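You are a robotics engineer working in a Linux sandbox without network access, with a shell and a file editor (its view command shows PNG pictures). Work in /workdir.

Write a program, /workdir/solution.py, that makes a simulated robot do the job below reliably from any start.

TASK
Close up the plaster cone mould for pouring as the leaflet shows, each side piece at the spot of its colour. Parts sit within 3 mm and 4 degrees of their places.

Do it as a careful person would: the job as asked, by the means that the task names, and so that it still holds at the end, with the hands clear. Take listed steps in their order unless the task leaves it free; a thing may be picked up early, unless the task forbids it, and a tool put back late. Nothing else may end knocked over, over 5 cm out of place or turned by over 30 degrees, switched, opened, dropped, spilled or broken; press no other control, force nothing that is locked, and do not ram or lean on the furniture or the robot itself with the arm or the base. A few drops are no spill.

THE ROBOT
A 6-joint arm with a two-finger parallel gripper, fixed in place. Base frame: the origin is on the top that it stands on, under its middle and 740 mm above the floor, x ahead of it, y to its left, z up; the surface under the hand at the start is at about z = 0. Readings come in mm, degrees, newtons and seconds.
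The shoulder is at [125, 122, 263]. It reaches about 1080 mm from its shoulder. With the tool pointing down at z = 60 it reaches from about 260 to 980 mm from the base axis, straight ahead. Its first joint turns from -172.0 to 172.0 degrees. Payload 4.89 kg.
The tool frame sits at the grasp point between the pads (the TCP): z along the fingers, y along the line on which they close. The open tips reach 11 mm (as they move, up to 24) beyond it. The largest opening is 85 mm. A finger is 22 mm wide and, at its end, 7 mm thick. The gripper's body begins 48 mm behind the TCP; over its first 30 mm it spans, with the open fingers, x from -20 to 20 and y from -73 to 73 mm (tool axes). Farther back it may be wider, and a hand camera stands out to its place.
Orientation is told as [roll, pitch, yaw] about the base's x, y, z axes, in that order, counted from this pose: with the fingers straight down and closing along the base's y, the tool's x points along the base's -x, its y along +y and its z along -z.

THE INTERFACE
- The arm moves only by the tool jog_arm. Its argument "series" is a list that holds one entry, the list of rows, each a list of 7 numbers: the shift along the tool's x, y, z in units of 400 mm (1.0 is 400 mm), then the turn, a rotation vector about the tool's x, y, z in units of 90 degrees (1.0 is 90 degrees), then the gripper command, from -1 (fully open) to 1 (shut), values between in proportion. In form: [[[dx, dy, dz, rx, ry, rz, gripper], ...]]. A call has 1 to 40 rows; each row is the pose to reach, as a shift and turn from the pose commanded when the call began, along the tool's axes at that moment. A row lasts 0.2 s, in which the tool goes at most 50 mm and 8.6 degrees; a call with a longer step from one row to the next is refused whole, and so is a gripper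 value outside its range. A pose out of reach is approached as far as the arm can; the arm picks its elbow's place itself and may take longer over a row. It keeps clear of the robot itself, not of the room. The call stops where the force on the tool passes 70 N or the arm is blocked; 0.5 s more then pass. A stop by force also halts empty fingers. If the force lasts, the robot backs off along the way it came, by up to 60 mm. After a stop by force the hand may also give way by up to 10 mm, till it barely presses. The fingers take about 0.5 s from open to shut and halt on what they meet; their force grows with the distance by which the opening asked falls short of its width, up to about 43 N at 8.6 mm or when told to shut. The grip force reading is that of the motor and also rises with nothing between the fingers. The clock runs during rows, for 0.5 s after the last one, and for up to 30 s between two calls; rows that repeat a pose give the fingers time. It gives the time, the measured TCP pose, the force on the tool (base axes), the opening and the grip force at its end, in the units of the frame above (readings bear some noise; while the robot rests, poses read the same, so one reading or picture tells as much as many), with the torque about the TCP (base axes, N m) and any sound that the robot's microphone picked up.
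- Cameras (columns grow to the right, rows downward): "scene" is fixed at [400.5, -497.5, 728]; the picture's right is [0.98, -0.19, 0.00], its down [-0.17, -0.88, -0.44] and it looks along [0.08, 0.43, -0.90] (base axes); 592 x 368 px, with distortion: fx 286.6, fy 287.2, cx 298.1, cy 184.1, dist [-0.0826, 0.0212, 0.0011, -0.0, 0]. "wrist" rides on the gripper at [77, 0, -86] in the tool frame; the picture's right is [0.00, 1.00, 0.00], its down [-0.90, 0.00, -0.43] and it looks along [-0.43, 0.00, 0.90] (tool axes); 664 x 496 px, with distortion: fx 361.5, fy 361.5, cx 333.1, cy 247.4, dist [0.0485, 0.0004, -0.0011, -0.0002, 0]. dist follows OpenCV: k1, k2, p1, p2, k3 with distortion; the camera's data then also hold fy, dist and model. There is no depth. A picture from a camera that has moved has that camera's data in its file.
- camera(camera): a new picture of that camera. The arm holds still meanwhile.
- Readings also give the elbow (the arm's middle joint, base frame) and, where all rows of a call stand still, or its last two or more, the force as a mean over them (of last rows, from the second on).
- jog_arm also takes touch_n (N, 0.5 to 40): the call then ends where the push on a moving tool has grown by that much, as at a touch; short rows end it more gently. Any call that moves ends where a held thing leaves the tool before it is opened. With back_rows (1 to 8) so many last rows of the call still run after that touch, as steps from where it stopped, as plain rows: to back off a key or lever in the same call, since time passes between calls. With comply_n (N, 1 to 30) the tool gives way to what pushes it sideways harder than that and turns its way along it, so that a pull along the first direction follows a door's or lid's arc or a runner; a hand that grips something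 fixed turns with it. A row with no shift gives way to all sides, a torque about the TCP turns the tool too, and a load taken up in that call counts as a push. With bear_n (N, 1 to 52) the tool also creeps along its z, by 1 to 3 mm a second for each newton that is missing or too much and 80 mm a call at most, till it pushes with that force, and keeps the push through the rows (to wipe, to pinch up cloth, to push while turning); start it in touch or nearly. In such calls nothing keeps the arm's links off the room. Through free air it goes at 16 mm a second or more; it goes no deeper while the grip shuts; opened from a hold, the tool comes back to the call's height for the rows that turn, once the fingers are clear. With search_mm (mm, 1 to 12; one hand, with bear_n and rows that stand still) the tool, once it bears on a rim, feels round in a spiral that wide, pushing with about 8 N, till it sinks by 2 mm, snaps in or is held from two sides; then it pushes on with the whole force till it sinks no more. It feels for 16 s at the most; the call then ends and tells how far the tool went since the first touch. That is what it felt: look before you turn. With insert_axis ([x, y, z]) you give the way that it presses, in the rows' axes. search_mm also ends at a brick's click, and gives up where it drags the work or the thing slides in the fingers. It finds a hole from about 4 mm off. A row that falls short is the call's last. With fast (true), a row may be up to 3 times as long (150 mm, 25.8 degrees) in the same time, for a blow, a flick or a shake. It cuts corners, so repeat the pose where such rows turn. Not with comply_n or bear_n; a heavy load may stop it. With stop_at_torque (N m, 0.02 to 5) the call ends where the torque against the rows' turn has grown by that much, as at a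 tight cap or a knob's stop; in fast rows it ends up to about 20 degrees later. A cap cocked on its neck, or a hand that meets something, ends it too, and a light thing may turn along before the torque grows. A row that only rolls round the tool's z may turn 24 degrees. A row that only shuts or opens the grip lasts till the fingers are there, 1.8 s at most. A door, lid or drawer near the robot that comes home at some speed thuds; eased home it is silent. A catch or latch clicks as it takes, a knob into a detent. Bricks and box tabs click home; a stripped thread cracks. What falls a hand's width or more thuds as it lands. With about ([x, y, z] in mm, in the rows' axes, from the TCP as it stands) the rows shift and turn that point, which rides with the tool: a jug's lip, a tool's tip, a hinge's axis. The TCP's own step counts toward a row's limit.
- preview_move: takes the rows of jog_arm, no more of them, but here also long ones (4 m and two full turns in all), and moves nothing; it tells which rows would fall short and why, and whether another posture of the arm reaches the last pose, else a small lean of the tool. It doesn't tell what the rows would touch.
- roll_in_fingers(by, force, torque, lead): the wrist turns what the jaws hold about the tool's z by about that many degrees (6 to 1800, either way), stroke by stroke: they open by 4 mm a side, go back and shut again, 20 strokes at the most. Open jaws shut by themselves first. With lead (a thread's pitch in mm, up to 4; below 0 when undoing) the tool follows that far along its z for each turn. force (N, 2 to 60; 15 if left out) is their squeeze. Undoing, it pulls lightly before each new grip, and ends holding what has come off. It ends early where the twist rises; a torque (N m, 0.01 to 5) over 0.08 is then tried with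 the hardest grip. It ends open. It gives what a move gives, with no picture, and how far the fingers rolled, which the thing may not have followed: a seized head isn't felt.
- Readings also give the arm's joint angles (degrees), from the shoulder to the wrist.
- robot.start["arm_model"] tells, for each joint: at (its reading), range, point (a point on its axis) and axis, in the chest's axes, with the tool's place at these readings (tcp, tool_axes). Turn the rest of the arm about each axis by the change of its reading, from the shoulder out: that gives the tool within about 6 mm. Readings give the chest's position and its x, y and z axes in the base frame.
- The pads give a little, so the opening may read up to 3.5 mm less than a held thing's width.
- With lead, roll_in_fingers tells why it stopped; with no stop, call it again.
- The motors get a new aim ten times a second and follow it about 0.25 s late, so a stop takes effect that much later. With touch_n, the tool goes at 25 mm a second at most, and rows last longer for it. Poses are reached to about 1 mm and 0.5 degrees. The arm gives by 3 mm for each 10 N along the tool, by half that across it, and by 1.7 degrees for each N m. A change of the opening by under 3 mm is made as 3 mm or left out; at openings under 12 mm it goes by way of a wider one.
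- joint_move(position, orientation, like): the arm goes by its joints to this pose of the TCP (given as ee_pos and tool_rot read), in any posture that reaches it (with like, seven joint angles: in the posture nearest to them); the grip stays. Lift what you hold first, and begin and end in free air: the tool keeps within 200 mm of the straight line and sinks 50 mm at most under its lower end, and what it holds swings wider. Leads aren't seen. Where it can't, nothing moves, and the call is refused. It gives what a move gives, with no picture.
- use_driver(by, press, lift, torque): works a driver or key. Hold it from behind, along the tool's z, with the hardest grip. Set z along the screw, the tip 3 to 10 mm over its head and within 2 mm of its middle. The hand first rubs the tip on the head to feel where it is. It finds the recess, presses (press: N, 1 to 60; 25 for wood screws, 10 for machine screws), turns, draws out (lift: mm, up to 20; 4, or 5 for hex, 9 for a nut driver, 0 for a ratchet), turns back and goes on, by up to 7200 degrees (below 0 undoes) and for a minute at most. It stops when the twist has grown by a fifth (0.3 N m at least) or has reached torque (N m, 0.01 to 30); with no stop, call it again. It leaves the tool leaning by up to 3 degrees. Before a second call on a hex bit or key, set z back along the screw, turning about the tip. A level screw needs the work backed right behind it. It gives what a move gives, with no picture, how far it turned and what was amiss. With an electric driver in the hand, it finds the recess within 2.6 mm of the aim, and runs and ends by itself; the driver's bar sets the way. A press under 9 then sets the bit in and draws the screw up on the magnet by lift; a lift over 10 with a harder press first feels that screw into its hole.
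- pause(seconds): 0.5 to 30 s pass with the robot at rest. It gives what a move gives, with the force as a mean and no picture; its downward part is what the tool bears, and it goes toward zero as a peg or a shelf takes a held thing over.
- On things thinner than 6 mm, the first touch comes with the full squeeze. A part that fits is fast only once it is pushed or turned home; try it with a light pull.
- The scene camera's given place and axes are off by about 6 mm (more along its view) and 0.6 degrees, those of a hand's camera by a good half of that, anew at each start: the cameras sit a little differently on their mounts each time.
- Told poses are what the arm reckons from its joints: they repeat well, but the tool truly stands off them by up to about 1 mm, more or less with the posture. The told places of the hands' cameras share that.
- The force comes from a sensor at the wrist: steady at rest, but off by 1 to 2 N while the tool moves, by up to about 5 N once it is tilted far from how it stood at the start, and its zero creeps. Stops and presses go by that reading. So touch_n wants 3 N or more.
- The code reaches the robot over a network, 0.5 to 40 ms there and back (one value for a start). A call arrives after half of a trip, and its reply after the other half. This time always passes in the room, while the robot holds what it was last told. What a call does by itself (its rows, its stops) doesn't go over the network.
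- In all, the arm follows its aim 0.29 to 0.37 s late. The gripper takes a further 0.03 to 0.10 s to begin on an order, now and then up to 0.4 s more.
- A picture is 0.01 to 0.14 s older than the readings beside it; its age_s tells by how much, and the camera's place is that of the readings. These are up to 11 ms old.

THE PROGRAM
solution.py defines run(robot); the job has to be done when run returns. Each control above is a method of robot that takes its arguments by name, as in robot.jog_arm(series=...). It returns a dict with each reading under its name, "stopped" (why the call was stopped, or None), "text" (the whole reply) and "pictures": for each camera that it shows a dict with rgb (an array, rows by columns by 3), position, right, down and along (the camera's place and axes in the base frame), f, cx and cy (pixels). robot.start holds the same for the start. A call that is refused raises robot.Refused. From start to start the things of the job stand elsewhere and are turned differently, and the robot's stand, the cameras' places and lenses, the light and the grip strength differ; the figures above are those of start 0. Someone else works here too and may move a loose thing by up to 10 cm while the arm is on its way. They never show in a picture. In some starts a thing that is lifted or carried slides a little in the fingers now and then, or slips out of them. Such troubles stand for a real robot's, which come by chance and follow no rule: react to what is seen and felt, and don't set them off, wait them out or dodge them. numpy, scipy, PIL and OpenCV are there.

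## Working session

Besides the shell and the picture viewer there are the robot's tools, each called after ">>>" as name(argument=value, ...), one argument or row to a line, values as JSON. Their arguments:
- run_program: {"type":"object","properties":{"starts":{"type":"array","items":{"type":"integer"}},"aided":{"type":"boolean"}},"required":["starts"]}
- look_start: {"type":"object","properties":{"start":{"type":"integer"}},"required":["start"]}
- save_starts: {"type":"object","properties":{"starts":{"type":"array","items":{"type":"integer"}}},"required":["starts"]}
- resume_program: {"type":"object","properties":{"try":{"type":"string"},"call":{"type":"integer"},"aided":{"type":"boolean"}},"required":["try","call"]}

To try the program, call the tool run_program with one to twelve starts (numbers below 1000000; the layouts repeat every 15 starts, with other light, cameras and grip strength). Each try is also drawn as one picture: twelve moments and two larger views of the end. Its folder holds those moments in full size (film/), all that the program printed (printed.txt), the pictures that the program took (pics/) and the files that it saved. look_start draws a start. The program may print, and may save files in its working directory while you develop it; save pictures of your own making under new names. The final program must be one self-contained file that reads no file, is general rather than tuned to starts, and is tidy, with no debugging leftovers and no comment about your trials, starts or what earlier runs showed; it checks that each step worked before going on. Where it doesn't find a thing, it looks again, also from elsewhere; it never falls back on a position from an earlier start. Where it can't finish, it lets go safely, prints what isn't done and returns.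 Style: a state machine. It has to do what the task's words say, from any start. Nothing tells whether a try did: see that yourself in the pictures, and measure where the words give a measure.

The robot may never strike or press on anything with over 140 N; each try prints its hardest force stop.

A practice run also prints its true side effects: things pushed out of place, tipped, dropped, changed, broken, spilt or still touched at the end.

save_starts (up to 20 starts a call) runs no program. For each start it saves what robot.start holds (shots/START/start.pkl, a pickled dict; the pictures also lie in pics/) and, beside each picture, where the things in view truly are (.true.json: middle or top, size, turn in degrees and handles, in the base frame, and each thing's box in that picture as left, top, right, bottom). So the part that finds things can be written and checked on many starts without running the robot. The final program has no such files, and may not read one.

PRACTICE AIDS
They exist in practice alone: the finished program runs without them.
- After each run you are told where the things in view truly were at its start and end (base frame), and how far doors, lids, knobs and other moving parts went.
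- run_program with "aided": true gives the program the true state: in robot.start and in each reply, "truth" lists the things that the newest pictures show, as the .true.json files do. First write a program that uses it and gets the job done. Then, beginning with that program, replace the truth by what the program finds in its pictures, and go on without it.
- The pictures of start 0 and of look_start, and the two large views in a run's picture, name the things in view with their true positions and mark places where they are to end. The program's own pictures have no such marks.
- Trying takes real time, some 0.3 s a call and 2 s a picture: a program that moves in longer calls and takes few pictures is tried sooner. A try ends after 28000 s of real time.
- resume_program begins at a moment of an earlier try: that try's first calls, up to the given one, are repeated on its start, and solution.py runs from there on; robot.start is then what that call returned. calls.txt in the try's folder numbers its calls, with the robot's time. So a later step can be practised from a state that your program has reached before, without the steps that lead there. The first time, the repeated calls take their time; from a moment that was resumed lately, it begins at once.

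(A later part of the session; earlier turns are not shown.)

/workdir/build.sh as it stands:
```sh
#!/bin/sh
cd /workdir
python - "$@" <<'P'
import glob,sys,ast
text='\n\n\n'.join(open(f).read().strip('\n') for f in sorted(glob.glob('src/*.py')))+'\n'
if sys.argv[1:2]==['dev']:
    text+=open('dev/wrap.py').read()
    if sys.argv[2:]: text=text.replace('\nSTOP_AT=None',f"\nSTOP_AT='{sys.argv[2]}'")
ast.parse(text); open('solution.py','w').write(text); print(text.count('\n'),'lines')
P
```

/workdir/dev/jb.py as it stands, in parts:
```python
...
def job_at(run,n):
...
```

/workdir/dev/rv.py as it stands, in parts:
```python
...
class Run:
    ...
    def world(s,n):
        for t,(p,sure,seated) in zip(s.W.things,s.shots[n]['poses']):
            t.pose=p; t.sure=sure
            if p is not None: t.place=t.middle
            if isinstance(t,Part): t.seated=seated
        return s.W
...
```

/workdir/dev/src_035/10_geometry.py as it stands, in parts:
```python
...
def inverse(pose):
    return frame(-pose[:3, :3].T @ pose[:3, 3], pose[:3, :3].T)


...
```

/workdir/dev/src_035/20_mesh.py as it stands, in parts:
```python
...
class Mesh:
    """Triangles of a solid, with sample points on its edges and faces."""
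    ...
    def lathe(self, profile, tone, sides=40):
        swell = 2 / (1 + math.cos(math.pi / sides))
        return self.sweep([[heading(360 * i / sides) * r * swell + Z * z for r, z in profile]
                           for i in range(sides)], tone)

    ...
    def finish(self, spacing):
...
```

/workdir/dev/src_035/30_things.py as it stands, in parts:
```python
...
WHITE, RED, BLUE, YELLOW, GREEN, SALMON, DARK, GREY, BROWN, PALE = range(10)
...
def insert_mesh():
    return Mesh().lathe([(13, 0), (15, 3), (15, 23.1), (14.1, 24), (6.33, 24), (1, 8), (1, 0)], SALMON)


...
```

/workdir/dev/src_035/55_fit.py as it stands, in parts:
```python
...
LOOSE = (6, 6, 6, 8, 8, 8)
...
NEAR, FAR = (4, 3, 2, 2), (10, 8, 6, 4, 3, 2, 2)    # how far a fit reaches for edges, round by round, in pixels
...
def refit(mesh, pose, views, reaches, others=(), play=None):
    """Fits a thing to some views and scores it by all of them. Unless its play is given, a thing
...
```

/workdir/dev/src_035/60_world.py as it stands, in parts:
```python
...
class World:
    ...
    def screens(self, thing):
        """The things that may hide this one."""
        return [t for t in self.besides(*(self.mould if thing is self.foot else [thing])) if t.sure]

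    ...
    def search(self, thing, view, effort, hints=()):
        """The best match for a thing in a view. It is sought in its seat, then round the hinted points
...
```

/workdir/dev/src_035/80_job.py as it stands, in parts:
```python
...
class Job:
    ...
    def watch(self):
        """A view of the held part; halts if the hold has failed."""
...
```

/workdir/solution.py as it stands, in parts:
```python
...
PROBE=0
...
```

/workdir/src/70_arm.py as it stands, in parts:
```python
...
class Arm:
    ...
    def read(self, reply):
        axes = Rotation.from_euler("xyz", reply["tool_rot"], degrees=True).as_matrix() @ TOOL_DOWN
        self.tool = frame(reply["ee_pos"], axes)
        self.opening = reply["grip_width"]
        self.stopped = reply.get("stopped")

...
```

```bash
cd /workdir && for r in 034_start259 034_start266 033_start248; do echo == $r; awk '/\] PLAN tip/{p=1} /\] INSPECT tip/{if(q)exit} /\] PLACE tip/{q=1} p&&(q||/move foot/)' runs/$r/log.txt | sed 's/  */ /g' | cut -c1-190 | tail -17; done
```

```text
== 034_start259
[ 93 175s] watch 0.85 sh 0.82 w 30.0 hold [ 0.7 0.1 -1.1] [ 0.2 1.7 -0.2] low 32.0 at [ 455.5 -359.1 44.2] true [456.0, -359.0, 43.0] 115.0 1 Fz 0.0
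[ 93 175s] align 0.81 sh 0.65 foot moved [ 0.2 0.2 -0.3] [ 0. 0. -0.] part off [-0.9 -0.7 12.2] [-0.7 0.4 0.1]
[ 98 180s] stop: stopped in row 4: the force on the tool changed by as much as was aske [ 456.1 -358.3 60. ] [ 0.1 0.7 -0.2] w 30.0
[ 99 180s] watch 0.83 sh 0.82 w 30.0 hold [ 1.8 0.3 -3. ] [ 0.5 3.1 -0.2] low 28.0 at [ 453.6 -358.4 40.4] true [456.0, -359.0, 37.0] 115.0 1 Fz -0.2
[101 180s] watch 0.85 sh 0.82 w 30.0 hold [ 0.1 0. -1.2] [-0. 3.5 -0.2] low 30.2 at [ 458.4 -358.1 42.4] true [459.0, -358.0, 42.0] 115.0 1 Fz 0.0
[101 180s] align 0.82 sh 0.67 foot moved [-0.1 0.1 0. ] [0. 0. 0.] part off [ 2.3 -0.5 10.4] [0.7 0.2 0.1]
[106 185s] stop: stopped in row 4: the force on the tool changed by as much as was aske [ 455.9 -358.1 60.1] [-3.1 0. -0.8] w 30.0
[107 185s] watch 0.82 sh 0.81 w 30.0 hold [ 1.5 0.2 -3.4] [ 0.9 5.3 -0.2] low 28.3 at [ 453.2 -358.4 40.9] true [456.0, -358.0, 38.0] 115.0 0 Fz -0.8
[109 186s] watch 0.85 sh 0.82 w 30.0 hold [-0. 0. -1.1] [-0.1 3.9 -0.2] low 30.2 at [ 459.5 -357.5 42.6] true [460.0, -358.0, 42.0] 115.0 3 Fz -0.4
[109 186s] align 0.81 sh 0.67 foot moved [ 0.2 -0.2 0.2] [ 0. -0.1 0. ] part off [ 3.9 -0.2 10.5] [ 0.3 -2.1 -0. ]
[112 189s] stop: stopped in row 4: the force on the tool changed by as much as was aske [ 457.4 -358.5 61.8] [0. 0.2 0.2] w 30.0
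[113 189s] watch 0.88 sh 0.82 w 30.0 hold [ 0.6 0. -1.2] [-0.1 2. -0.2] low 28.0 at [ 457.4 -358.4 40.4] true [458.0, -358.0, 39.0] 115.0 3 Fz 0.2
[115 190s] watch 0.85 sh 0.82 w 30.0 hold [ 0.6 0.1 -1.2] [ 0.1 2.1 -0.2] low 32.5 at [ 456.2 -358.2 44.6] true [457.0, -359.0, 44.0] 115.0 1 Fz -0.8
[115 190s] align 0.83 sh 0.66 foot moved [-0.3 0.2 -0.2] [0. 0. 0.] part off [ 0.3 -0.2 12.6] [-0.5 0. -0. ]
[120 195s] stop: stopped in row 5: the force on the tool changed by as much as was aske [ 455.8 -358.5 54.5] [0.2 0.3 0.5] w 30.0
[121 195s] watch 0.83 sh 0.72 w 30.0 hold [-0.4 -0. -0.1] [-0. 2. -0.2] low 20.0 at [ 456.3 -358.4 32.1] true [455.0, -359.0, 32.0] 115.0 0 Fz 0.5
[121 195s] let go, off [ 0.4 -0.2 0. ] [ 0.1 -0.2 -0. ]
== 034_start266
[ 71 160s] move foot tip insert [ 739.3 -204.6 12. ] yaw -2.1 tilt 0.0 true [740.0, -204.0, 12.0] 72.0 0 pick [-28. 697. 14. -0. -0. -86.] put [-57. 488. 33. -0. 0. -79.] open 48 cost 0
[ 92 184s] PLACE tip insert cpu 45
[ 94 184s] watch 0.91 sh 0.81 w 29.5 hold [-0. 0.5 -0.3] [0.3 0.5 2.5] low 46.9 at [ 436.7 -336.9 58.9] true [438.0, -337.0, 59.0] 34.0 1 Fz -0.3
[ 94 184s] align 0.86 sh 0.68 foot moved [ 0.2 -0.5 -0.4] [ 0. 0.1 -0. ] part off [ 0.3 0.5 27.9] [0.1 0. 0.1]
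[ 96 186s] watch 0.93 sh 0.81 w 29.5 hold [-0. 0.5 -0.3] [0.2 0.7 2.5] low 31.7 at [ 435.6 -337.1 43.7] true [437.0, -337.0, 44.0] 33.0 1 Fz 0.7
[ 96 186s] align 0.87 sh 0.65 foot moved [-0. -0.3 0.1] [-0. 0. -0.] part off [-0.4 -0.6 12.6] [ 0. 0.2 -0.4]
[101 191s] stop: stopped in row 4: the force on the tool changed by as much as was aske [ 436.1 -337.1 60.3] [ 0.1 0.5 -0.2] w 29.5
[102 191s] watch 0.92 sh 0.86 w 29.5 hold [ 0. 0.4 -0.3] [-0.1 0.7 2.4] low 26.0 at [ 435.9 -336.6 38.1] true [437.0, -337.0, 38.0] 34.0 1 Fz -0.2
[104 192s] watch 0.93 sh 0.81 w 29.5 hold [-0. 0.4 -0.3] [0.1 0.6 2.9] low 30.8 at [ 436.9 -336.4 42.9] true [438.0, -336.0, 43.0] 33.0 1 Fz -0.5
[104 192s] align 0.82 sh 0.65 foot moved [-0.1 0.2 -0. ] [-0. -0. 0.] part off [ 0.1 0.8 11.8] [-0.1 -0.3 -0.7]
[109 196s] stop: stopped in row 4: the force on the tool changed by as much as was aske [ 436.4 -338. 60.8] [-1.3 0.4 -0.2] w 29.5
[110 196s] watch 0.93 sh 0.81 w 29.5 hold [-0. 0.5 -0.3] [0.2 0.6 2.9] low 26.5 at [ 436.2 -337.5 38.5] true [438.0, -338.0, 38.0] 34.0 1 Fz -0.2
[112 197s] watch 0.92 sh 0.81 w 29.5 hold [-0. 0.5 -0.3] [0.2 0.6 2.9] low 30.8 at [ 437.5 -337.3 42.9] true [439.0, -337.0, 43.0] 35.0 1 Fz -0.2
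[112 197s] align 0.84 sh 0.65 foot moved [0.1 0. 0.2] [-0. 0. -0.] part off [ 1.2 0.5 11.6] [-0.4 -0.5 0.4]
[117 202s] stop: stopped in row 5: the force on the tool changed by as much as was aske [ 435.7 -337.2 54.5] [-0.4 0.4 0.8] w 29.5
[118 202s] watch 0.92 sh 0.71 w 29.5 hold [-0.6 0.4 0.5] [0. 0.1 2.6] low 19.2 at [ 436.4 -336.4 31.4] true [437.0, -337.0, 32.0] 34.0 1 Fz 0.8
[118 202s] let go, off [-0.3 0.7 0.1] [ 0.7 -0.3 0.1]
== 033_start248
[ 50 125s] move foot tip insert [ 282.3 -430. 12. ] yaw 0.2 tilt 0.0 true [282.0, -430.0, 12.0] 127.0 0 pick [-79. 465. 14. 0. -0. -49.] put [-60. 504. 34. 0. -0. -55.] open 48 cost 0
[ 69 145s] PLACE tip insert cpu 39
[ 71 146s] watch 0.81 sh 0.82 w 29.9 hold [ 0.6 0.4 -0.6] [1.2 1.2 0.5] low 48.6 at [ 427.5 -369.4 60.7] true [428.0, -369.0, 60.0] 151.0 1 Fz -0.2
[ 71 146s] align 0.80 sh 0.68 foot moved [ 0.5 0.2 -0.5] [0. 0. 0.] part off [-0.9 0.1 28.5] [-0.3 0.1 -0.3]
[ 73 147s] watch 0.88 sh 0.82 w 29.9 hold [ 0.7 0.2 -0.7] [0. 1.5 0.6] low 32.1 at [ 428.3 -368.9 44.4] true [429.0, -369.0, 44.0] 151.0 1 Fz -0.1
[ 73 147s] align 0.81 sh 0.66 foot moved [ 0.2 0.2 -0.1] [-0. 0.1 -0. ] part off [-0.1 0.5 12.4] [ 1.3 -0.5 0.2]
[ 78 152s] stop: stopped in row 4: the force on the tool changed by as much as was aske [ 428.2 -369.3 60.4] [-0.9 1.7 -0.9] w 29.9
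[ 79 152s] watch 0.86 sh 0.82 w 29.9 hold [ 1.8 0.2 -2.5] [0.1 2.9 0.5] low 28.0 at [ 425.8 -369. 40.3] true [428.0, -369.0, 38.0] 151.0 2 Fz -0.9
[ 81 153s] watch 0.86 sh 0.82 w 29.9 hold [ 0.5 0.2 -0.6] [0.4 1.7 0.5] low 30.0 at [ 431.4 -369.5 42.3] true [432.0, -369.0, 42.0] 151.0 3 Fz -0.8
[ 81 153s] align 0.81 sh 0.67 foot moved [-0.1 -0.2 -0.2] [-0. 0. -0.] part off [ 2.6 -1.7 10.5] [-1. -0.9 0.2]
[ 86 159s] stop: stopped in row 5: the force on the tool changed by as much as was aske [ 428.7 -369.3 54.7] [-0.1 0.7 0.8] w 29.9
[ 87 159s] watch 0.82 sh 0.73 w 29.9 hold [-0.8 0.2 1.1] [0.1 1.1 0.5] low 19.0 at [ 429.8 -369.1 31.1] true [429.0, -369.0, 32.0] 151.0 0 Fz 0.8
[ 87 159s] let go, off [ 1.4 -0.5 -0.8] [-0.1 -0.7 0.4]
```

```bash
cd /workdir && cat > dev/t51.py <<'E'
import glob,re,sys,numpy as np
np.set_printoptions(suppress=True,precision=1,linewidth=200)
R=[]
for f in sorted(glob.glob(f'/workdir/runs/{sys.argv[1]}/log.txt')):
    txt=open(f).read(); run=f.split('/')[-2][-3:]
    for m in re.finditer(r'\] PICK tip insert cpu.*\n((?:.*\]   .*\n)*)((?:.*\] CARRY .*\n(?:.*\]   .*\n)*)+).*\] PLACE .*\n((?:.*\]   .*\n)*)',txt):
        H=[np.array([list(map(float,h.split())) for h in re.findall(r'hold \[([^\]]*)\]',g)]) for g in m.groups()]
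        n=m[3].count('align')-2
        R.append((*H[0][0],*H[1][len(H[1])//2],*H[2][1],n))
        if n>0: print(run,n,H[0][0],H[1][len(H[1])//2],H[2][0],H[2][1])
R=np.array(R); ok=np.abs(R[:,8])<2.5
print(len(R),ok.sum()); print('mean',R[ok].mean(0)); print('sd',R[ok].std(0))
E
python dev/t51.py '03[2345]*'
```

```text
235 2 [ 0.9  0.3 -1.4] [ 1.   0.3 -1.6] [ 0.8  0.2 -1.3] [ 0.9  0.2 -1.4]
247 1 [ 0.   0.3 -0.7] [ 0.5  0.3 -1.4] [ 0.1  0.2 -0.8] [ 0.2  0.3 -1. ]
248 1 [ 0.9  0.2 -1. ] [0.1 0.4 0. ] [ 0.6  0.4 -0.6] [ 0.7  0.2 -0.7]
251 1 [ 0.9  0.2 -1.4] [ 0.9  0.2 -1.5] [ 0.9  0.2 -1.4] [ 0.9  0.2 -1.4]
259 3 [ 0.9  0.  -1.4] [ 0.4  0.1 -0.7] [ 0.6 -0.  -1. ] [ 0.7  0.1 -1.1]
263 1 [ 1.2  0.4 -1.7] [ 1.   0.3 -1.5] [ 1.1  0.4 -1.6] [ 1.1  0.3 -1.7]
265 1 [ 1.2  0.3 -1.7] [ 1.   0.3 -1.4] [ 1.   0.3 -1.4] [ 1.   0.2 -1.4]
266 2 [-0.1  0.5 -0.1] [-0.2  0.4 -0.1] [-0.   0.5 -0.3] [-0.   0.5 -0.3]
46 44
mean [ 0.5  0.1 -0.9  0.4  0.1 -0.8  0.5  0.  -0.8  0.3]
sd [0.5 0.3 0.6 0.5 0.3 0.7 0.4 0.3 0.6 0.7]
```

```bash
cd /workdir && cat dev/jb.py; cat > dev/t52.py <<'E'
import sys,glob,re,numpy as np
sys.path.insert(0,'/workdir/dev')
import jb
from jb import *
from multiprocessing import Pool
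np.set_printoptions(suppress=True,precision=2,linewidth=200)
print([k for k in dir(jb) if not k.startswith('_')][:12])
E
python dev/t52.py
```

```text
from rv import *
class _R: pass
def job_at(run,n):
    r=Run(run); n=min(r.shots,key=lambda k:abs(k-n)); s=int(r.dir.split('start')[-1])
    rb=_R(); rb.start=pickle.load(open(f'/workdir/shots/{s%15}/start.pkl','rb'))
    J=Job(rb); r.W=J.world; v=r.view(n); W=r.world(n); J.arm.camera=r.cam; J.arm.tool=v.tool; x=r.shots[n]; J.arm.opening=x['w']; J.hold=x['hold']
    if x['part']: J.part=r.thing(x['part'])
    W0=[p for p,_,_ in r.shots[min(k for k in r.shots if r.shots[k]['part'])]['poses']] if x['part'] else [t.pose for t in W.things]
    W.footings+=[carry(p,t.mesh.middle)[:2] for t,p in zip(W.things,W0) if p is not None]+[carry(W.leaflet.pose,(x,-60,0))[:2] for x in (-200,200)]
    return r,J,v
['ANY', 'Arm', 'BLUE', 'BROWN', 'CARRY_HEIGHT', 'CLEAR', 'Camera', 'ConvexHull', 'DARK', 'DOUBTFUL', 'DOUBTFUL_CLOSE_UP', 'EDGE_WAYS']
```

```bash
cd /workdir && ./build.sh >/dev/null; cat > dev/t52.py <<'E'
import sys,glob,re,numpy as np
sys.path.insert(0,'/workdir/dev')
from jb import *
from multiprocessing import Pool
np.set_printoptions(suppress=True,precision=2,linewidth=200)
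def mk(d): return Mesh().lathe([(13+d,0),(15+d,3),(15+d,23.1),(14.1+d,24),(6.33,24),(1,8),(1,0)],SALMON).finish(2.5)
MS=[mk(d) for d in (0,.08,.15,.22)]
def one(f):
    txt=open(f).read(); run=f.split('/')[-2]
    m=re.search(r'\] PICK tip insert cpu.*\n((?:.*\]   .*\n)*)((?:.*\] CARRY .*\n(?:.*\]   .*\n)*)+).*\] PLACE .*\n((?:.*\]   .*\n)*)',txt)
    ls=re.findall(r'\[ *(\d+) .*watch.*hold \[([^\]]*)\]',m[3]); n=int(ls[1][0]); h=np.array(list(map(float,ls[1][1].split())))
    r,J,v=job_at(run,n); p=J.part; out=[]
    for M in MS:
        pose=v.tool@J.hold
        for _ in range(2): s=refit(M,pose,[v],FAR,J.world.screens(p),LOOSE); pose=s.pose
        out.append([*(inverse(v.tool)@pose)[:3,3]+(inverse(v.tool)@pose)[:3,:3]@M.middle,s.score])
    out=np.array(out); out[:,:3]+=h-out[0,:3]
    return out
with Pool(6) as P: R=np.array(P.map(one,sorted(glob.glob('/workdir/runs/03[2345]*/log.txt'))))
ok=np.abs(R[:,0,2])<2.5
print(R[ok].mean(0)); print(R[ok].std(0))
E
python dev/t52.py 2>&1 | tail -12
```

```text
[[ 0.5   0.04 -0.84  0.88]
 [ 0.22  0.04 -0.46  0.88]
 [-0.02  0.04 -0.14  0.88]
 [-0.26  0.04  0.19  0.88]]
[[0.43 0.31 0.6  0.03]
 [0.43 0.31 0.6  0.03]
 [0.43 0.31 0.6  0.03]
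 [0.43 0.31 0.6  0.03]]
```

```bash
cd /workdir && python - <<'E'
p='src/30_things.py'; s=open(p).read()
old="[(13, 0), (15, 3), (15, 23.1), (14.1, 24), (6.33, 24), (1, 8), (1, 0)]"
assert old in s
s=s.replace(old,"[(13.15, 0), (15.15, 3), (15.15, 23.1), (14.25, 24), (6.33, 24), (1, 8), (1, 0)]")
open(p,'w').write(s)
E
./build.sh dev; awk 'length>120' src/*.py
```

```text
2046 lines
```

>>> run_program(
  starts=[279,280,281,282,283,284,285,286,287,288,289,290],
  aided=true,
)

```text
start 279: the program ran to its end; ended at 527 s after 404 calls; force stops 0; side effects: none; picture: runs/038_start279/film.png
truly, at the start (base frame, mm): mould foot middle [524.0, -239.0, 18.0], turned -100.0 degrees; mould tip insert middle [461.0, -456.0, 12.0], turned -119.0 degrees; red spotted mould piece middle [307.0, -326.0, 48.0], turned -108.0 degrees; blue spotted mould piece middle [573.0, -389.0, 48.0], turned -77.0 degrees; yellow spotted mould piece middle [676.0, -322.0, 48.0], turned 160.0 degrees; green spotted mould piece middle [386.0, -436.0, 48.0], turned 160.0 degrees; mould hoop middle [141.0, -330.0, 9.0], turned 64.0 degrees; mould cover middle [900.0, -158.0, 18.0], turned -83.0 degrees; pouring funnel middle [606.0, -483.0, 31.0], turned 124.0 degrees; leaflet middle [450.0, 4.0, 133.0], turned 0.0 degrees
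truly, at the end (base frame, mm): mould foot middle [524.0, -239.0, 18.0], turned -100.0 degrees; red spotted mould piece middle [539.0, -265.0, 76.0], turned -100.0 degrees; blue spotted mould piece middle [548.0, -217.0, 76.0], turned -99.0 degrees; yellow spotted mould piece middle [502.0, -209.0, 76.0], turned -99.0 degrees; green spotted mould piece middle [494.0, -258.0, 76.0], turned -99.0 degrees; mould hoop middle [523.0, -239.0, 87.0], turned 81.0 degrees; mould cover middle [523.0, -240.0, 135.0], turned -106.0 degrees; pouring funnel middle [523.0, -239.0, 158.0], turned 132.0 degrees; leaflet middle [451.0, 4.0, 133.0], turned 0.0 degrees
pick: the blue piece is not where it was
The mould is closed.

start 280: the program ran to its end; ended at 547 s after 426 calls; force stops 0; side effects: none; picture: runs/038_start280/film.png
truly, at the start (base frame, mm): mould foot middle [510.0, -300.0, 18.0], turned 74.0 degrees; mould tip insert middle [551.0, -492.0, 12.0], turned -29.0 degrees; red spotted mould piece middle [343.0, -276.0, 48.0], turned 37.0 degrees; blue spotted mould piece middle [659.0, -460.0, 48.0], turned -124.0 degrees; yellow spotted mould piece middle [669.0, -221.0, 48.0], turned -121.0 degrees; green spotted mould piece middle [465.0, -451.0, 48.0], turned -11.0 degrees; mould hoop middle [101.0, -331.0, 9.0], turned -62.0 degrees; mould cover middle [889.0, -231.0, 18.0], turned 66.0 degrees; pouring funnel middle [856.0, -406.0, 31.0], turned 82.0 degrees; plaster cone cast middle [870.0, -10.0, 49.0], turned 0.0 degrees; plaster cone cast middle [970.0, 40.0, 49.0], turned 0.0 degrees; leaflet middle [463.0, -54.0, 133.0], turned 5.0 degrees
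truly, at the end (base frame, mm): mould foot middle [510.0, -300.0, 18.0], turned 74.0 degrees; red spotted mould piece middle [498.0, -273.0, 76.0], turned 73.0 degrees; blue spotted mould piece middle [483.0, -319.0, 76.0], turned 73.0 degrees; yellow spotted mould piece middle [528.0, -332.0, 76.0], turned 73.0 degrees; green spotted mould piece middle [542.0, -286.0, 76.0], turned 74.0 degrees; mould hoop middle [510.0, -301.0, 87.0], turned 73.0 degrees; mould cover middle [511.0, -301.0, 135.0], turned 47.0 degrees; pouring funnel middle [510.0, -301.0, 158.0], turned 64.0 degrees; leaflet middle [465.0, -51.0, 133.0], turned 5.0 degrees
The mould is closed.

start 281: the program ran to its end; ended at 556 s after 431 calls; force stops 0; side effects: none; picture: runs/038_start281/film.png
truly, at the start (base frame, mm): mould foot middle [437.0, -337.0, 18.0], turned -173.0 degrees; mould tip insert middle [740.0, -204.0, 12.0], turned 72.0 degrees; red spotted mould piece middle [397.0, -161.0, 48.0], turned 114.0 degrees; blue spotted mould piece middle [525.0, -171.0, 48.0], turned -144.0 degrees; yellow spotted mould piece middle [726.0, -79.0, 48.0], turned 145.0 degrees; green spotted mould piece middle [226.0, -226.0, 48.0], turned -84.0 degrees; mould hoop middle [150.0, -379.0, 9.0], turned -49.0 degrees; mould cover middle [858.0, -205.0, 18.0], turned 141.0 degrees; pouring funnel middle [633.0, -345.0, 31.0], turned -108.0 degrees; plaster cone cast middle [870.0, 40.0, 49.0], turned 0.0 degrees; plaster cone cast middle [970.0, 90.0, 49.0], turned 0.0 degrees; leaflet middle [450.0, 15.0, 133.0], turned -7.0 degrees
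truly, at the end (base frame, mm): mould foot middle [437.0, -337.0, 18.0], turned -173.0 degrees; red spotted mould piece middle [416.0, -359.0, 76.0], turned -173.0 degrees; blue spotted mould piece middle [465.0, -354.0, 76.0], turned -173.0 degrees; yellow spotted mould piece middle [459.0, -308.0, 76.0], turned -172.0 degrees; green spotted mould piece middle [411.0, -314.0, 76.0], turned -172.0 degrees; mould hoop middle [436.0, -337.0, 87.0], turned 7.0 degrees; mould cover middle [436.0, -337.0, 135.0], turned 107.0 degrees; pouring funnel middle [437.0, -336.0, 158.0], turned -116.0 degrees; leaflet middle [450.0, 16.0, 133.0], turned -7.0 degrees
The mould is closed.

start 282: the program ran to its end; ended at 522 s after 411 calls; force stops 0; side effects: none; picture: runs/038_start282/film.png
truly, at the start (base frame, mm): mould foot middle [484.0, -378.0, 18.0], turned 179.0 degrees; mould tip insert middle [447.0, -242.0, 12.0], turned 129.0 degrees; red spotted mould piece middle [323.0, -206.0, 48.0], turned 67.0 degrees; blue spotted mould piece middle [682.0, -333.0, 48.0], turned -13.0 degrees; yellow spotted mould piece middle [735.0, -106.0, 48.0], turned 156.0 degrees; green spotted mould piece middle [279.0, -381.0, 48.0], turned -56.0 degrees; mould hoop middle [106.0, -311.0, 9.0], turned 159.0 degrees; mould cover middle [914.0, -382.0, 18.0], turned 166.0 degrees; pouring funnel middle [707.0, -457.0, 31.0], turned -153.0 degrees; leaflet middle [459.0, -13.0, 133.0], turned 1.0 degrees
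truly, at the end (base frame, mm): mould foot middle [484.0, -378.0, 18.0], turned 179.0 degrees; red spotted mould piece middle [460.0, -398.0, 76.0], turned 179.0 degrees; blue spotted mould piece middle [509.0, -399.0, 76.0], turned 179.0 degrees; yellow spotted mould piece middle [510.0, -353.0, 76.0], turned 179.0 degrees; green spotted mould piece middle [461.0, -352.0, 76.0], turned 179.0 degrees; mould hoop middle [484.0, -379.0, 87.0], turned 179.0 degrees; mould cover middle [483.0, -379.0, 135.0], turned 146.0 degrees; pouring funnel middle [483.0, -378.0, 158.0], turned -169.0 degrees; leaflet middle [458.0, -12.0, 133.0], turned 1.0 degrees
pick: the tip insert is not where it was
The mould is closed.

start 283: the program ran to its end; ended at 614 s after 428 calls; force stops 0; side effects: none; picture: runs/038_start283/film.png
truly, at the start (base frame, mm): mould foot middle [271.0, 472.0, 18.0], turned 101.0 degrees; mould tip insert middle [427.0, 518.0, 12.0], turned 20.0 degrees; red spotted mould piece middle [232.0, 265.0, 48.0], turned 177.0 degrees; blue spotted mould piece middle [307.0, 664.0, 48.0], turned 36.0 degrees; yellow spotted mould piece middle [226.0, 637.0, 48.0], turned -83.0 degrees; green spotted mould piece middle [336.0, 244.0, 48.0], turned 33.0 degrees; mould hoop middle [357.0, 45.0, 9.0], turned 71.0 degrees; mould cover middle [185.0, 800.0, 18.0], turned -99.0 degrees; pouring funnel middle [442.0, 702.0, 17.0], turned -178.0 degrees; leaflet middle [-4.0, 454.0, 133.0], turned 107.0 degrees
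truly, at the end (base frame, mm): mould foot middle [271.0, 472.0, 18.0], turned 101.0 degrees; red spotted mould piece middle [247.0, 491.0, 76.0], turned 101.0 degrees; blue spotted mould piece middle [256.0, 443.0, 76.0], turned 102.0 degrees; yellow spotted mould piece middle [301.0, 452.0, 76.0], turned 102.0 degrees; green spotted mould piece middle [292.0, 500.0, 76.0], turned 102.0 degrees; mould hoop middle [270.0, 473.0, 87.0], turned 101.0 degrees; mould cover middle [270.0, 473.0, 135.0], turned -117.0 degrees; pouring funnel middle [270.0, 473.0, 158.0], turned -159.0 degrees; leaflet middle [-4.0, 454.0, 133.0], turned 107.0 degrees
The mould is closed.

start 284: the program ran to its end; ended at 536 s after 413 calls; force stops 0; side effects: none; picture: runs/038_start284/film.png
truly, at the start (base frame, mm): mould foot middle [476.0, -355.0, 18.0], turned 94.0 degrees; mould tip insert middle [241.0, -408.0, 12.0], turned -4.0 degrees; red spotted mould piece middle [274.0, -262.0, 48.0], turned -129.0 degrees; blue spotted mould piece middle [627.0, -353.0, 48.0], turned -137.0 degrees; yellow spotted mould piece middle [650.0, -205.0, 48.0], turned -54.0 degrees; green spotted mould piece middle [313.0, -418.0, 48.0], turned 63.0 degrees; mould hoop middle [102.0, -355.0, 9.0], turned -145.0 degrees; mould cover middle [889.0, -336.0, 18.0], turned -42.0 degrees; pouring funnel middle [741.0, -263.0, 31.0], turned -134.0 degrees; leaflet middle [454.0, -32.0, 133.0], turned 7.0 degrees; drilled block middle [770.0, -435.0, 16.0], turned 0.0 degrees; plaster cone cast middle [870.0, -10.0, 49.0], turned 0.0 degrees
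truly, at the end (base frame, mm): mould foot middle [476.0, -355.0, 18.0], turned 94.0 degrees; red spotted mould piece middle [456.0, -333.0, 76.0], turned 94.0 degrees; blue spotted mould piece middle [458.0, -381.0, 76.0], turned 94.0 degrees; yellow spotted mould piece middle [504.0, -379.0, 76.0], turned 93.0 degrees; green spotted mould piece middle [500.0, -330.0, 76.0], turned 93.0 degrees; mould hoop middle [476.0, -355.0, 87.0], turned -87.0 degrees; mould cover middle [476.0, -355.0, 135.0], turned -71.0 degrees; pouring funnel middle [476.0, -355.0, 158.0], turned -161.0 degrees; leaflet middle [455.0, -32.0, 133.0], turned 7.0 degrees
pick: the blue piece is not where it was
The mould is closed.

start 285: the program ran to its end; ended at 528 s after 389 calls; force stops 0; side effects: none; picture: runs/038_start285/film.png
truly, at the start (base frame, mm): mould foot middle [436.0, -413.0, 18.0], turned -173.0 degrees; mould tip insert middle [771.0, -205.0, 12.0], turned -60.0 degrees; red spotted mould piece middle [269.0, -304.0, 48.0], turned -79.0 degrees; blue spotted mould piece middle [596.0, -445.0, 48.0], turned -45.0 degrees; yellow spotted mould piece middle [690.0, -259.0, 48.0], turned -152.0 degrees; green spotted mould piece middle [290.0, -435.0, 48.0], turned -153.0 degrees; mould hoop middle [91.0, -403.0, 9.0], turned -49.0 degrees; mould cover middle [926.0, -334.0, 18.0], turned -109.0 degrees; pouring funnel middle [602.0, -262.0, 31.0], turned 98.0 degrees; plaster cone cast middle [870.0, -10.0, 49.0], turned 0.0 degrees; plaster cone cast middle [970.0, 40.0, 49.0], turned 0.0 degrees; leaflet middle [437.0, -30.0, 133.0], turned 8.0 degrees
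truly, at the end (base frame, mm): mould foot middle [436.0, -413.0, 18.0], turned -173.0 degrees; red spotted mould piece middle [415.0, -434.0, 76.0], turned -174.0 degrees; blue spotted mould piece middle [463.0, -430.0, 76.0], turned -174.0 degrees; yellow spotted mould piece middle [458.0, -384.0, 76.0], turned -174.0 degrees; green spotted mould piece middle [410.0, -389.0, 76.0], turned -173.0 degrees; mould hoop middle [436.0, -412.0, 87.0], turned 6.0 degrees; mould cover middle [437.0, -413.0, 135.0], turned -146.0 degrees; pouring funnel middle [437.0, -413.0, 158.0], turned 76.0 degrees; leaflet middle [438.0, -28.0, 133.0], turned 8.0 degrees
The mould is closed.

start 286: the program ran to its end; ended at 477 s after 401 calls; force stops 0; side effects: none; picture: runs/038_start286/film.png
truly, at the start (base frame, mm): mould foot middle [532.0, 31.0, 18.0], turned -60.0 degrees; mould tip insert middle [759.0, 231.0, 12.0], turned 133.0 degrees; red spotted mould piece middle [355.0, -22.0, 48.0], turned 95.0 degrees; blue spotted mould piece middle [715.0, 102.0, 48.0], turned 80.0 degrees; yellow spotted mould piece middle [572.0, 258.0, 48.0], turned 122.0 degrees; green spotted mould piece middle [523.0, -179.0, 48.0], turned 72.0 degrees; mould hoop middle [302.0, -191.0, 9.0], turned 4.0 degrees; mould cover middle [714.0, 331.0, 18.0], turned 6.0 degrees; pouring funnel middle [843.0, 195.0, 31.0], turned 180.0 degrees; leaflet middle [385.0, 317.0, 133.0], turned 38.0 degrees; drilled block middle [805.0, 155.0, 16.0], turned 64.0 degrees; plaster cone cast middle [587.0, 573.0, 49.0], turned 45.0 degrees
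truly, at the end (base frame, mm): mould foot middle [532.0, 31.0, 18.0], turned -60.0 degrees; red spotted mould piece middle [561.0, 21.0, 76.0], turned -61.0 degrees; blue spotted mould piece middle [538.0, 64.0, 76.0], turned -60.0 degrees; yellow spotted mould piece middle [497.0, 41.0, 76.0], turned -60.0 degrees; green spotted mould piece middle [521.0, -2.0, 76.0], turned -60.0 degrees; mould hoop middle [533.0, 31.0, 87.0], turned 119.0 degrees; mould cover middle [533.0, 30.0, 135.0], turned -21.0 degrees; pouring funnel middle [532.0, 30.0, 158.0], turned 165.0 degrees; leaflet middle [385.0, 317.0, 133.0], turned 38.0 degrees
The mould is closed.

start 287: the program ran to its end; ended at 488 s after 399 calls; force stops 0; side effects: none; picture: runs/038_start287/film.png
truly, at the start (base frame, mm): mould foot middle [564.0, -454.0, 18.0], turned -88.0 degrees; mould tip insert middle [525.0, -270.0, 12.0], turned -100.0 degrees; red spotted mould piece middle [452.0, -306.0, 48.0], turned 114.0 degrees; blue spotted mould piece middle [645.0, -255.0, 48.0], turned -114.0 degrees; yellow spotted mould piece middle [784.0, -253.0, 48.0], turned 91.0 degrees; green spotted mould piece middle [324.0, -389.0, 48.0], turned 132.0 degrees; mould hoop middle [168.0, -430.0, 9.0], turned 127.0 degrees; mould cover middle [932.0, -220.0, 18.0], turned 73.0 degrees; pouring funnel middle [890.0, -434.0, 31.0], turned 138.0 degrees
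truly, at the end (base frame, mm): mould foot middle [564.0, -454.0, 18.0], turned -88.0 degrees; red spotted mould piece middle [584.0, -476.0, 76.0], turned -88.0 degrees; yellow spotted mould piece middle [537.0, -429.0, 76.0], turned -88.0 degrees; green spotted mould piece middle [538.0, -478.0, 76.0], turned -88.0 degrees; mould hoop middle [564.0, -454.0, 87.0], turned 92.0 degrees; mould cover middle [564.0, -453.0, 135.0], turned 44.0 degrees; pouring funnel middle [564.0, -453.0, 158.0], turned 121.0 degrees; drilled block middle [770.0, -435.0, 16.0], turned 0.0 degrees
pick: the green piece is not where it was
The mould is closed.

start 288: the program ran to its end; ended at 540 s after 412 calls; force stops 0; side effects: none; picture: runs/038_start288/film.png
truly, at the start (base frame, mm): mould foot middle [284.0, 296.0, 18.0], turned -84.0 degrees; mould tip insert middle [416.0, 544.0, 12.0], turned 46.0 degrees; red spotted mould piece middle [319.0, 124.0, 48.0], turned -137.0 degrees; blue spotted mould piece middle [310.0, 505.0, 48.0], turned -27.0 degrees; yellow spotted mould piece middle [194.0, 570.0, 48.0], turned -92.0 degrees; green spotted mould piece middle [450.0, 242.0, 48.0], turned 16.0 degrees; mould hoop middle [256.0, -19.0, 9.0], turned 155.0 degrees; mould cover middle [255.0, 760.0, 18.0], turned -51.0 degrees; pouring funnel middle [440.0, 462.0, 31.0], turned -173.0 degrees; drilled block middle [385.0, 670.0, 16.0], turned 90.0 degrees
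truly, at the end (base frame, mm): mould foot middle [284.0, 296.0, 18.0], turned -84.0 degrees; red spotted mould piece middle [305.0, 276.0, 76.0], turned -84.0 degrees; blue spotted mould piece middle [302.0, 324.0, 76.0], turned -84.0 degrees; yellow spotted mould piece middle [256.0, 319.0, 76.0], turned -84.0 degrees; green spotted mould piece middle [261.0, 271.0, 76.0], turned -84.0 degrees; mould hoop middle [285.0, 296.0, 87.0], turned -84.0 degrees; mould cover middle [284.0, 296.0, 135.0], turned -93.0 degrees; pouring funnel middle [284.0, 296.0, 158.0], turned -174.0 degrees
pick: the blue piece is not where it was
carry: there is no way for the green piece
carry: the hoop has left the hand
The mould is closed.

start 289: the program ran to its end; ended at 596 s after 454 calls; force stops 0; side effects: none; picture: runs/038_start289/film.png
truly, at the start (base frame, mm): mould foot middle [455.0, -359.0, 18.0], turned 4.0 degrees; mould tip insert middle [366.0, -508.0, 12.0], turned 97.0 degrees; red spotted mould piece middle [238.0, -258.0, 48.0], turned 56.0 degrees; blue spotted mould piece middle [658.0, -312.0, 48.0], turned -86.0 degrees; yellow spotted mould piece middle [570.0, -203.0, 48.0], turned -91.0 degrees; green spotted mould piece middle [290.0, -424.0, 48.0], turned -149.0 degrees; mould hoop middle [74.0, -414.0, 9.0], turned 68.0 degrees; mould cover middle [826.0, -319.0, 18.0], turned 139.0 degrees; pouring funnel middle [732.0, -136.0, 31.0], turned 9.0 degrees; leaflet middle [438.0, -44.0, 133.0], turned 6.0 degrees; plaster cone cast middle [870.0, -10.0, 49.0], turned 0.0 degrees
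truly, at the end (base frame, mm): mould foot middle [455.0, -359.0, 18.0], turned 4.0 degrees; red spotted mould piece middle [477.0, -338.0, 76.0], turned 4.0 degrees; blue spotted mould piece middle [429.0, -340.0, 76.0], turned 4.0 degrees; yellow spotted mould piece middle [431.0, -386.0, 76.0], turned 4.0 degrees; green spotted mould piece middle [480.0, -384.0, 76.0], turned 4.0 degrees; mould hoop middle [455.0, -359.0, 87.0], turned -176.0 degrees; mould cover middle [456.0, -360.0, 135.0], turned 108.0 degrees; pouring funnel middle [456.0, -360.0, 158.0], turned -32.0 degrees; leaflet middle [440.0, -42.0, 133.0], turned 6.0 degrees
pick: the yellow piece is not where it was
The mould is closed.

start 290: the program ran to its end; ended at 541 s after 395 calls; force stops 0; side effects: none; picture: runs/038_start290/film.png
truly, at the start (base frame, mm): mould foot middle [454.0, -380.0, 18.0], turned -64.0 degrees; mould tip insert middle [482.0, -204.0, 12.0], turned -106.0 degrees; red spotted mould piece middle [256.0, -241.0, 48.0], turned -60.0 degrees; blue spotted mould piece middle [620.0, -340.0, 48.0], turned 157.0 degrees; yellow spotted mould piece middle [653.0, -248.0, 48.0], turned -129.0 degrees; green spotted mould piece middle [259.0, -448.0, 48.0], turned 166.0 degrees; mould hoop middle [115.0, -341.0, 9.0], turned -67.0 degrees; mould cover middle [661.0, -455.0, 18.0], turned -16.0 degrees; pouring funnel middle [901.0, -343.0, 31.0], turned 22.0 degrees
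truly, at the end (base frame, mm): mould foot middle [454.0, -380.0, 18.0], turned -63.0 degrees; red spotted mould piece middle [481.0, -392.0, 76.0], turned -63.0 degrees; blue spotted mould piece middle [460.0, -348.0, 76.0], turned -63.0 degrees; yellow spotted mould piece middle [419.0, -369.0, 76.0], turned -64.0 degrees; green spotted mould piece middle [441.0, -413.0, 76.0], turned -63.0 degrees; mould hoop middle [453.0, -380.0, 87.0], turned -63.0 degrees; mould cover middle [453.0, -381.0, 135.0], turned -22.0 degrees; pouring funnel middle [453.0, -381.0, 158.0], turned -16.0 degrees
pick: the tip insert is not where it was
The mould is closed.
```

```bash
cd /workdir && python dev/t51.py '038*'; python dev/t50.py '038*' | head -12; grep -B7 -A14 "no way for" runs/038_start288/log.txt | sed 's/  */ /g' | cut -c1-200
```

```text
287 1 [ 0.5 -0.1 -0.9] [ 0.6 -0.  -1.2] [ 0.7  0.  -1.3] [ 0.7 -0.  -1.3]
12 12
mean [ 0.3  0.2 -0.7  0.2  0.2 -0.6  0.2  0.2 -0.5  0.1]
sd [0.4 0.4 0.6 0.4 0.4 0.7 0.4 0.4 0.7 0.3]
tip insert 12 mean [0.2 0.4 0.  0. ] sd [0.4 0.5 0.  0. ] max 1.4 0.0
red piece 12 mean [ 0.5  0.3  0.5 -0.2] sd [0.4 0.6 0.  0.4] max 1.9 1.0
blue piece 12 mean [0.  0.5 0.5 0. ] sd [0.5 0.5 0.  0.6] max 1.9 1.0
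yellow piece 12 mean [-0.2 -0.1  0.5 -0.1] sd [0.2 0.5 0.  0.8] max 1.1 1.0
green piece 12 mean [ 0.6 -0.3  0.5  0.2] sd [0.4 0.5 0.  0.6] max 1.5 1.0
hoop 12 mean [ 0.1  0.  -0.2 -0.2] sd [0.6 0.7 0.  0.6] max 1.4 1.0
cover 12 mean [ 0.4 -0.2  0.   0. ] sd [0.8 0.7 0.  0. ] max 1.4 0.0
funnel 12 mean [ 0.1 -0.4  0.   0. ] sd [0.8 0.6 0.  0. ] max 1.4 0.0
{'name': 'pouring funnel', 'centre': [453.0, -381.0, 158.0], 'size': [58.0, 55.0, 62.0], 'yaw': -16.0, 'tilt': 0, 'foot_top_z': [127.0, 189.0]}
[194 284s] PLAN green piece cpu 53
[194 284s] move foot green piece [450.2 242.3 47.6] yaw 15.7 tilt 0.0 true [450.0, 242.0, 48.0] 16.0 0 pick [ 15. 444. 64. -0. -0. -46.] put [ 29. 305. 92. -0. -0. 68.] open 54 cost 0
[194 284s] PICK green piece cpu 54
[196 286s] measure green piece n1 0.77 sh 1.00 moved [ 0.2 0.3 -0. ] true [450.0, 242.0, 48.0] 16.0 0
[198 287s] measure green piece n1 0.75 sh 1.00 moved [-0.1 0.3 -0.1] true [450.0, 242.0, 48.0] 16.0 0
[203 293s] watch 0.77 sh 0.85 w 36.3 hold [ 0.5 0.4 -0. ] [0.4 0.4 0.1] low 0.1 at [450.2 242.8 47.7] true [450.0, 243.0, 48.0] 16.0 0 Fz -0.1
[203 293s] CARRY green piece cpu 54
[203 293s] HALT in carry : there is no way for the green piece
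[203 293s] RECOVER green piece cpu 54
[205 294s] watch 0.76 sh 0.85 w 36.3 hold [ 0.5 0.4 -0. ] [0.4 0.4 0.1] low 0.1 at [450.1 242.8 47.7] true [450.0, 243.0, 48.0] 16.0 0 Fz 0.1
[206 296s] stop: stopped in row 1: the force on the tool changed by as much as was aske [455.3 243.3 85.1] [ 0.5 -0.6 0.5] w 36.3
[206 296s] let go, off [ 48.5 132.4 -28.1] [ 0. -0.2 99.5]
[208 298s] INSPECT green piece cpu 54
[210 300s] look_at [450.2 242.8 47.7] (380,) [ 13. 405. 287. -5. -3. -27.]
[210 300s] measure green piece n1 0.08 sh 0.77 moved [-188.6 28. 28.1] true [450.0, 243.0, 48.0] 15.0 0
[210 300s] search green piece e0 0.81 [450.1 242.6 47.6] tilt 0 true [450.0, 243.0, 48.0] 15.0 0
[212 304s] look_at [284.8 295.7 76.8] (280,) [ 45. 327. 211. 3. -7. 65.]
[214 308s] look_at [284.8 295.7 76.8] (280,) [ 16. 323. 210. -2. 7. -104.]
[214 308s] measure foot n2 0.75 sh 1.00 moved [-0.4 1. 0.5] true [284.0, 296.0, 18.0] -84.0 0
[214 308s] measure yellow piece n2 0.77 sh 1.00 moved [0. 0. 0.1] off [ 0.1 0.4 -0. ] [0. 0. 0.6] true [256.0, 319.0, 76.0] -84.0 0
[214 308s] measure blue piece n2 0.69 sh 0.75 moved [-0.1 0. 0.1] off [0.2 0.5 0.1] [-0.2 -0.1 1.3] true [302.0, 324.0, 76.0] -84.0 0
[214 308s] measure red piece n2 0.82 sh 0.95 moved [-0. -0.1 -0. ] off [ 0.2 -0.5 -0.1] [-0. -0.1 -0.1] true [305.0, 276.0, 76.0] -84.0 0
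```

```bash
cd /workdir && ./build.sh && cp -r src dev/src_038 && cp solution.py dev/solution_039.py && grep -c "pickle\|truth\|PROBE" solution.py; awk 'length>120' solution.py | wc -l; tail -4 solution.py; md5sum solution.py
```

```text
1961 lines
0
0


def run(robot):
    Job(robot).run()
a111641cc2676435fc68be8b3dac4398  solution.py
```

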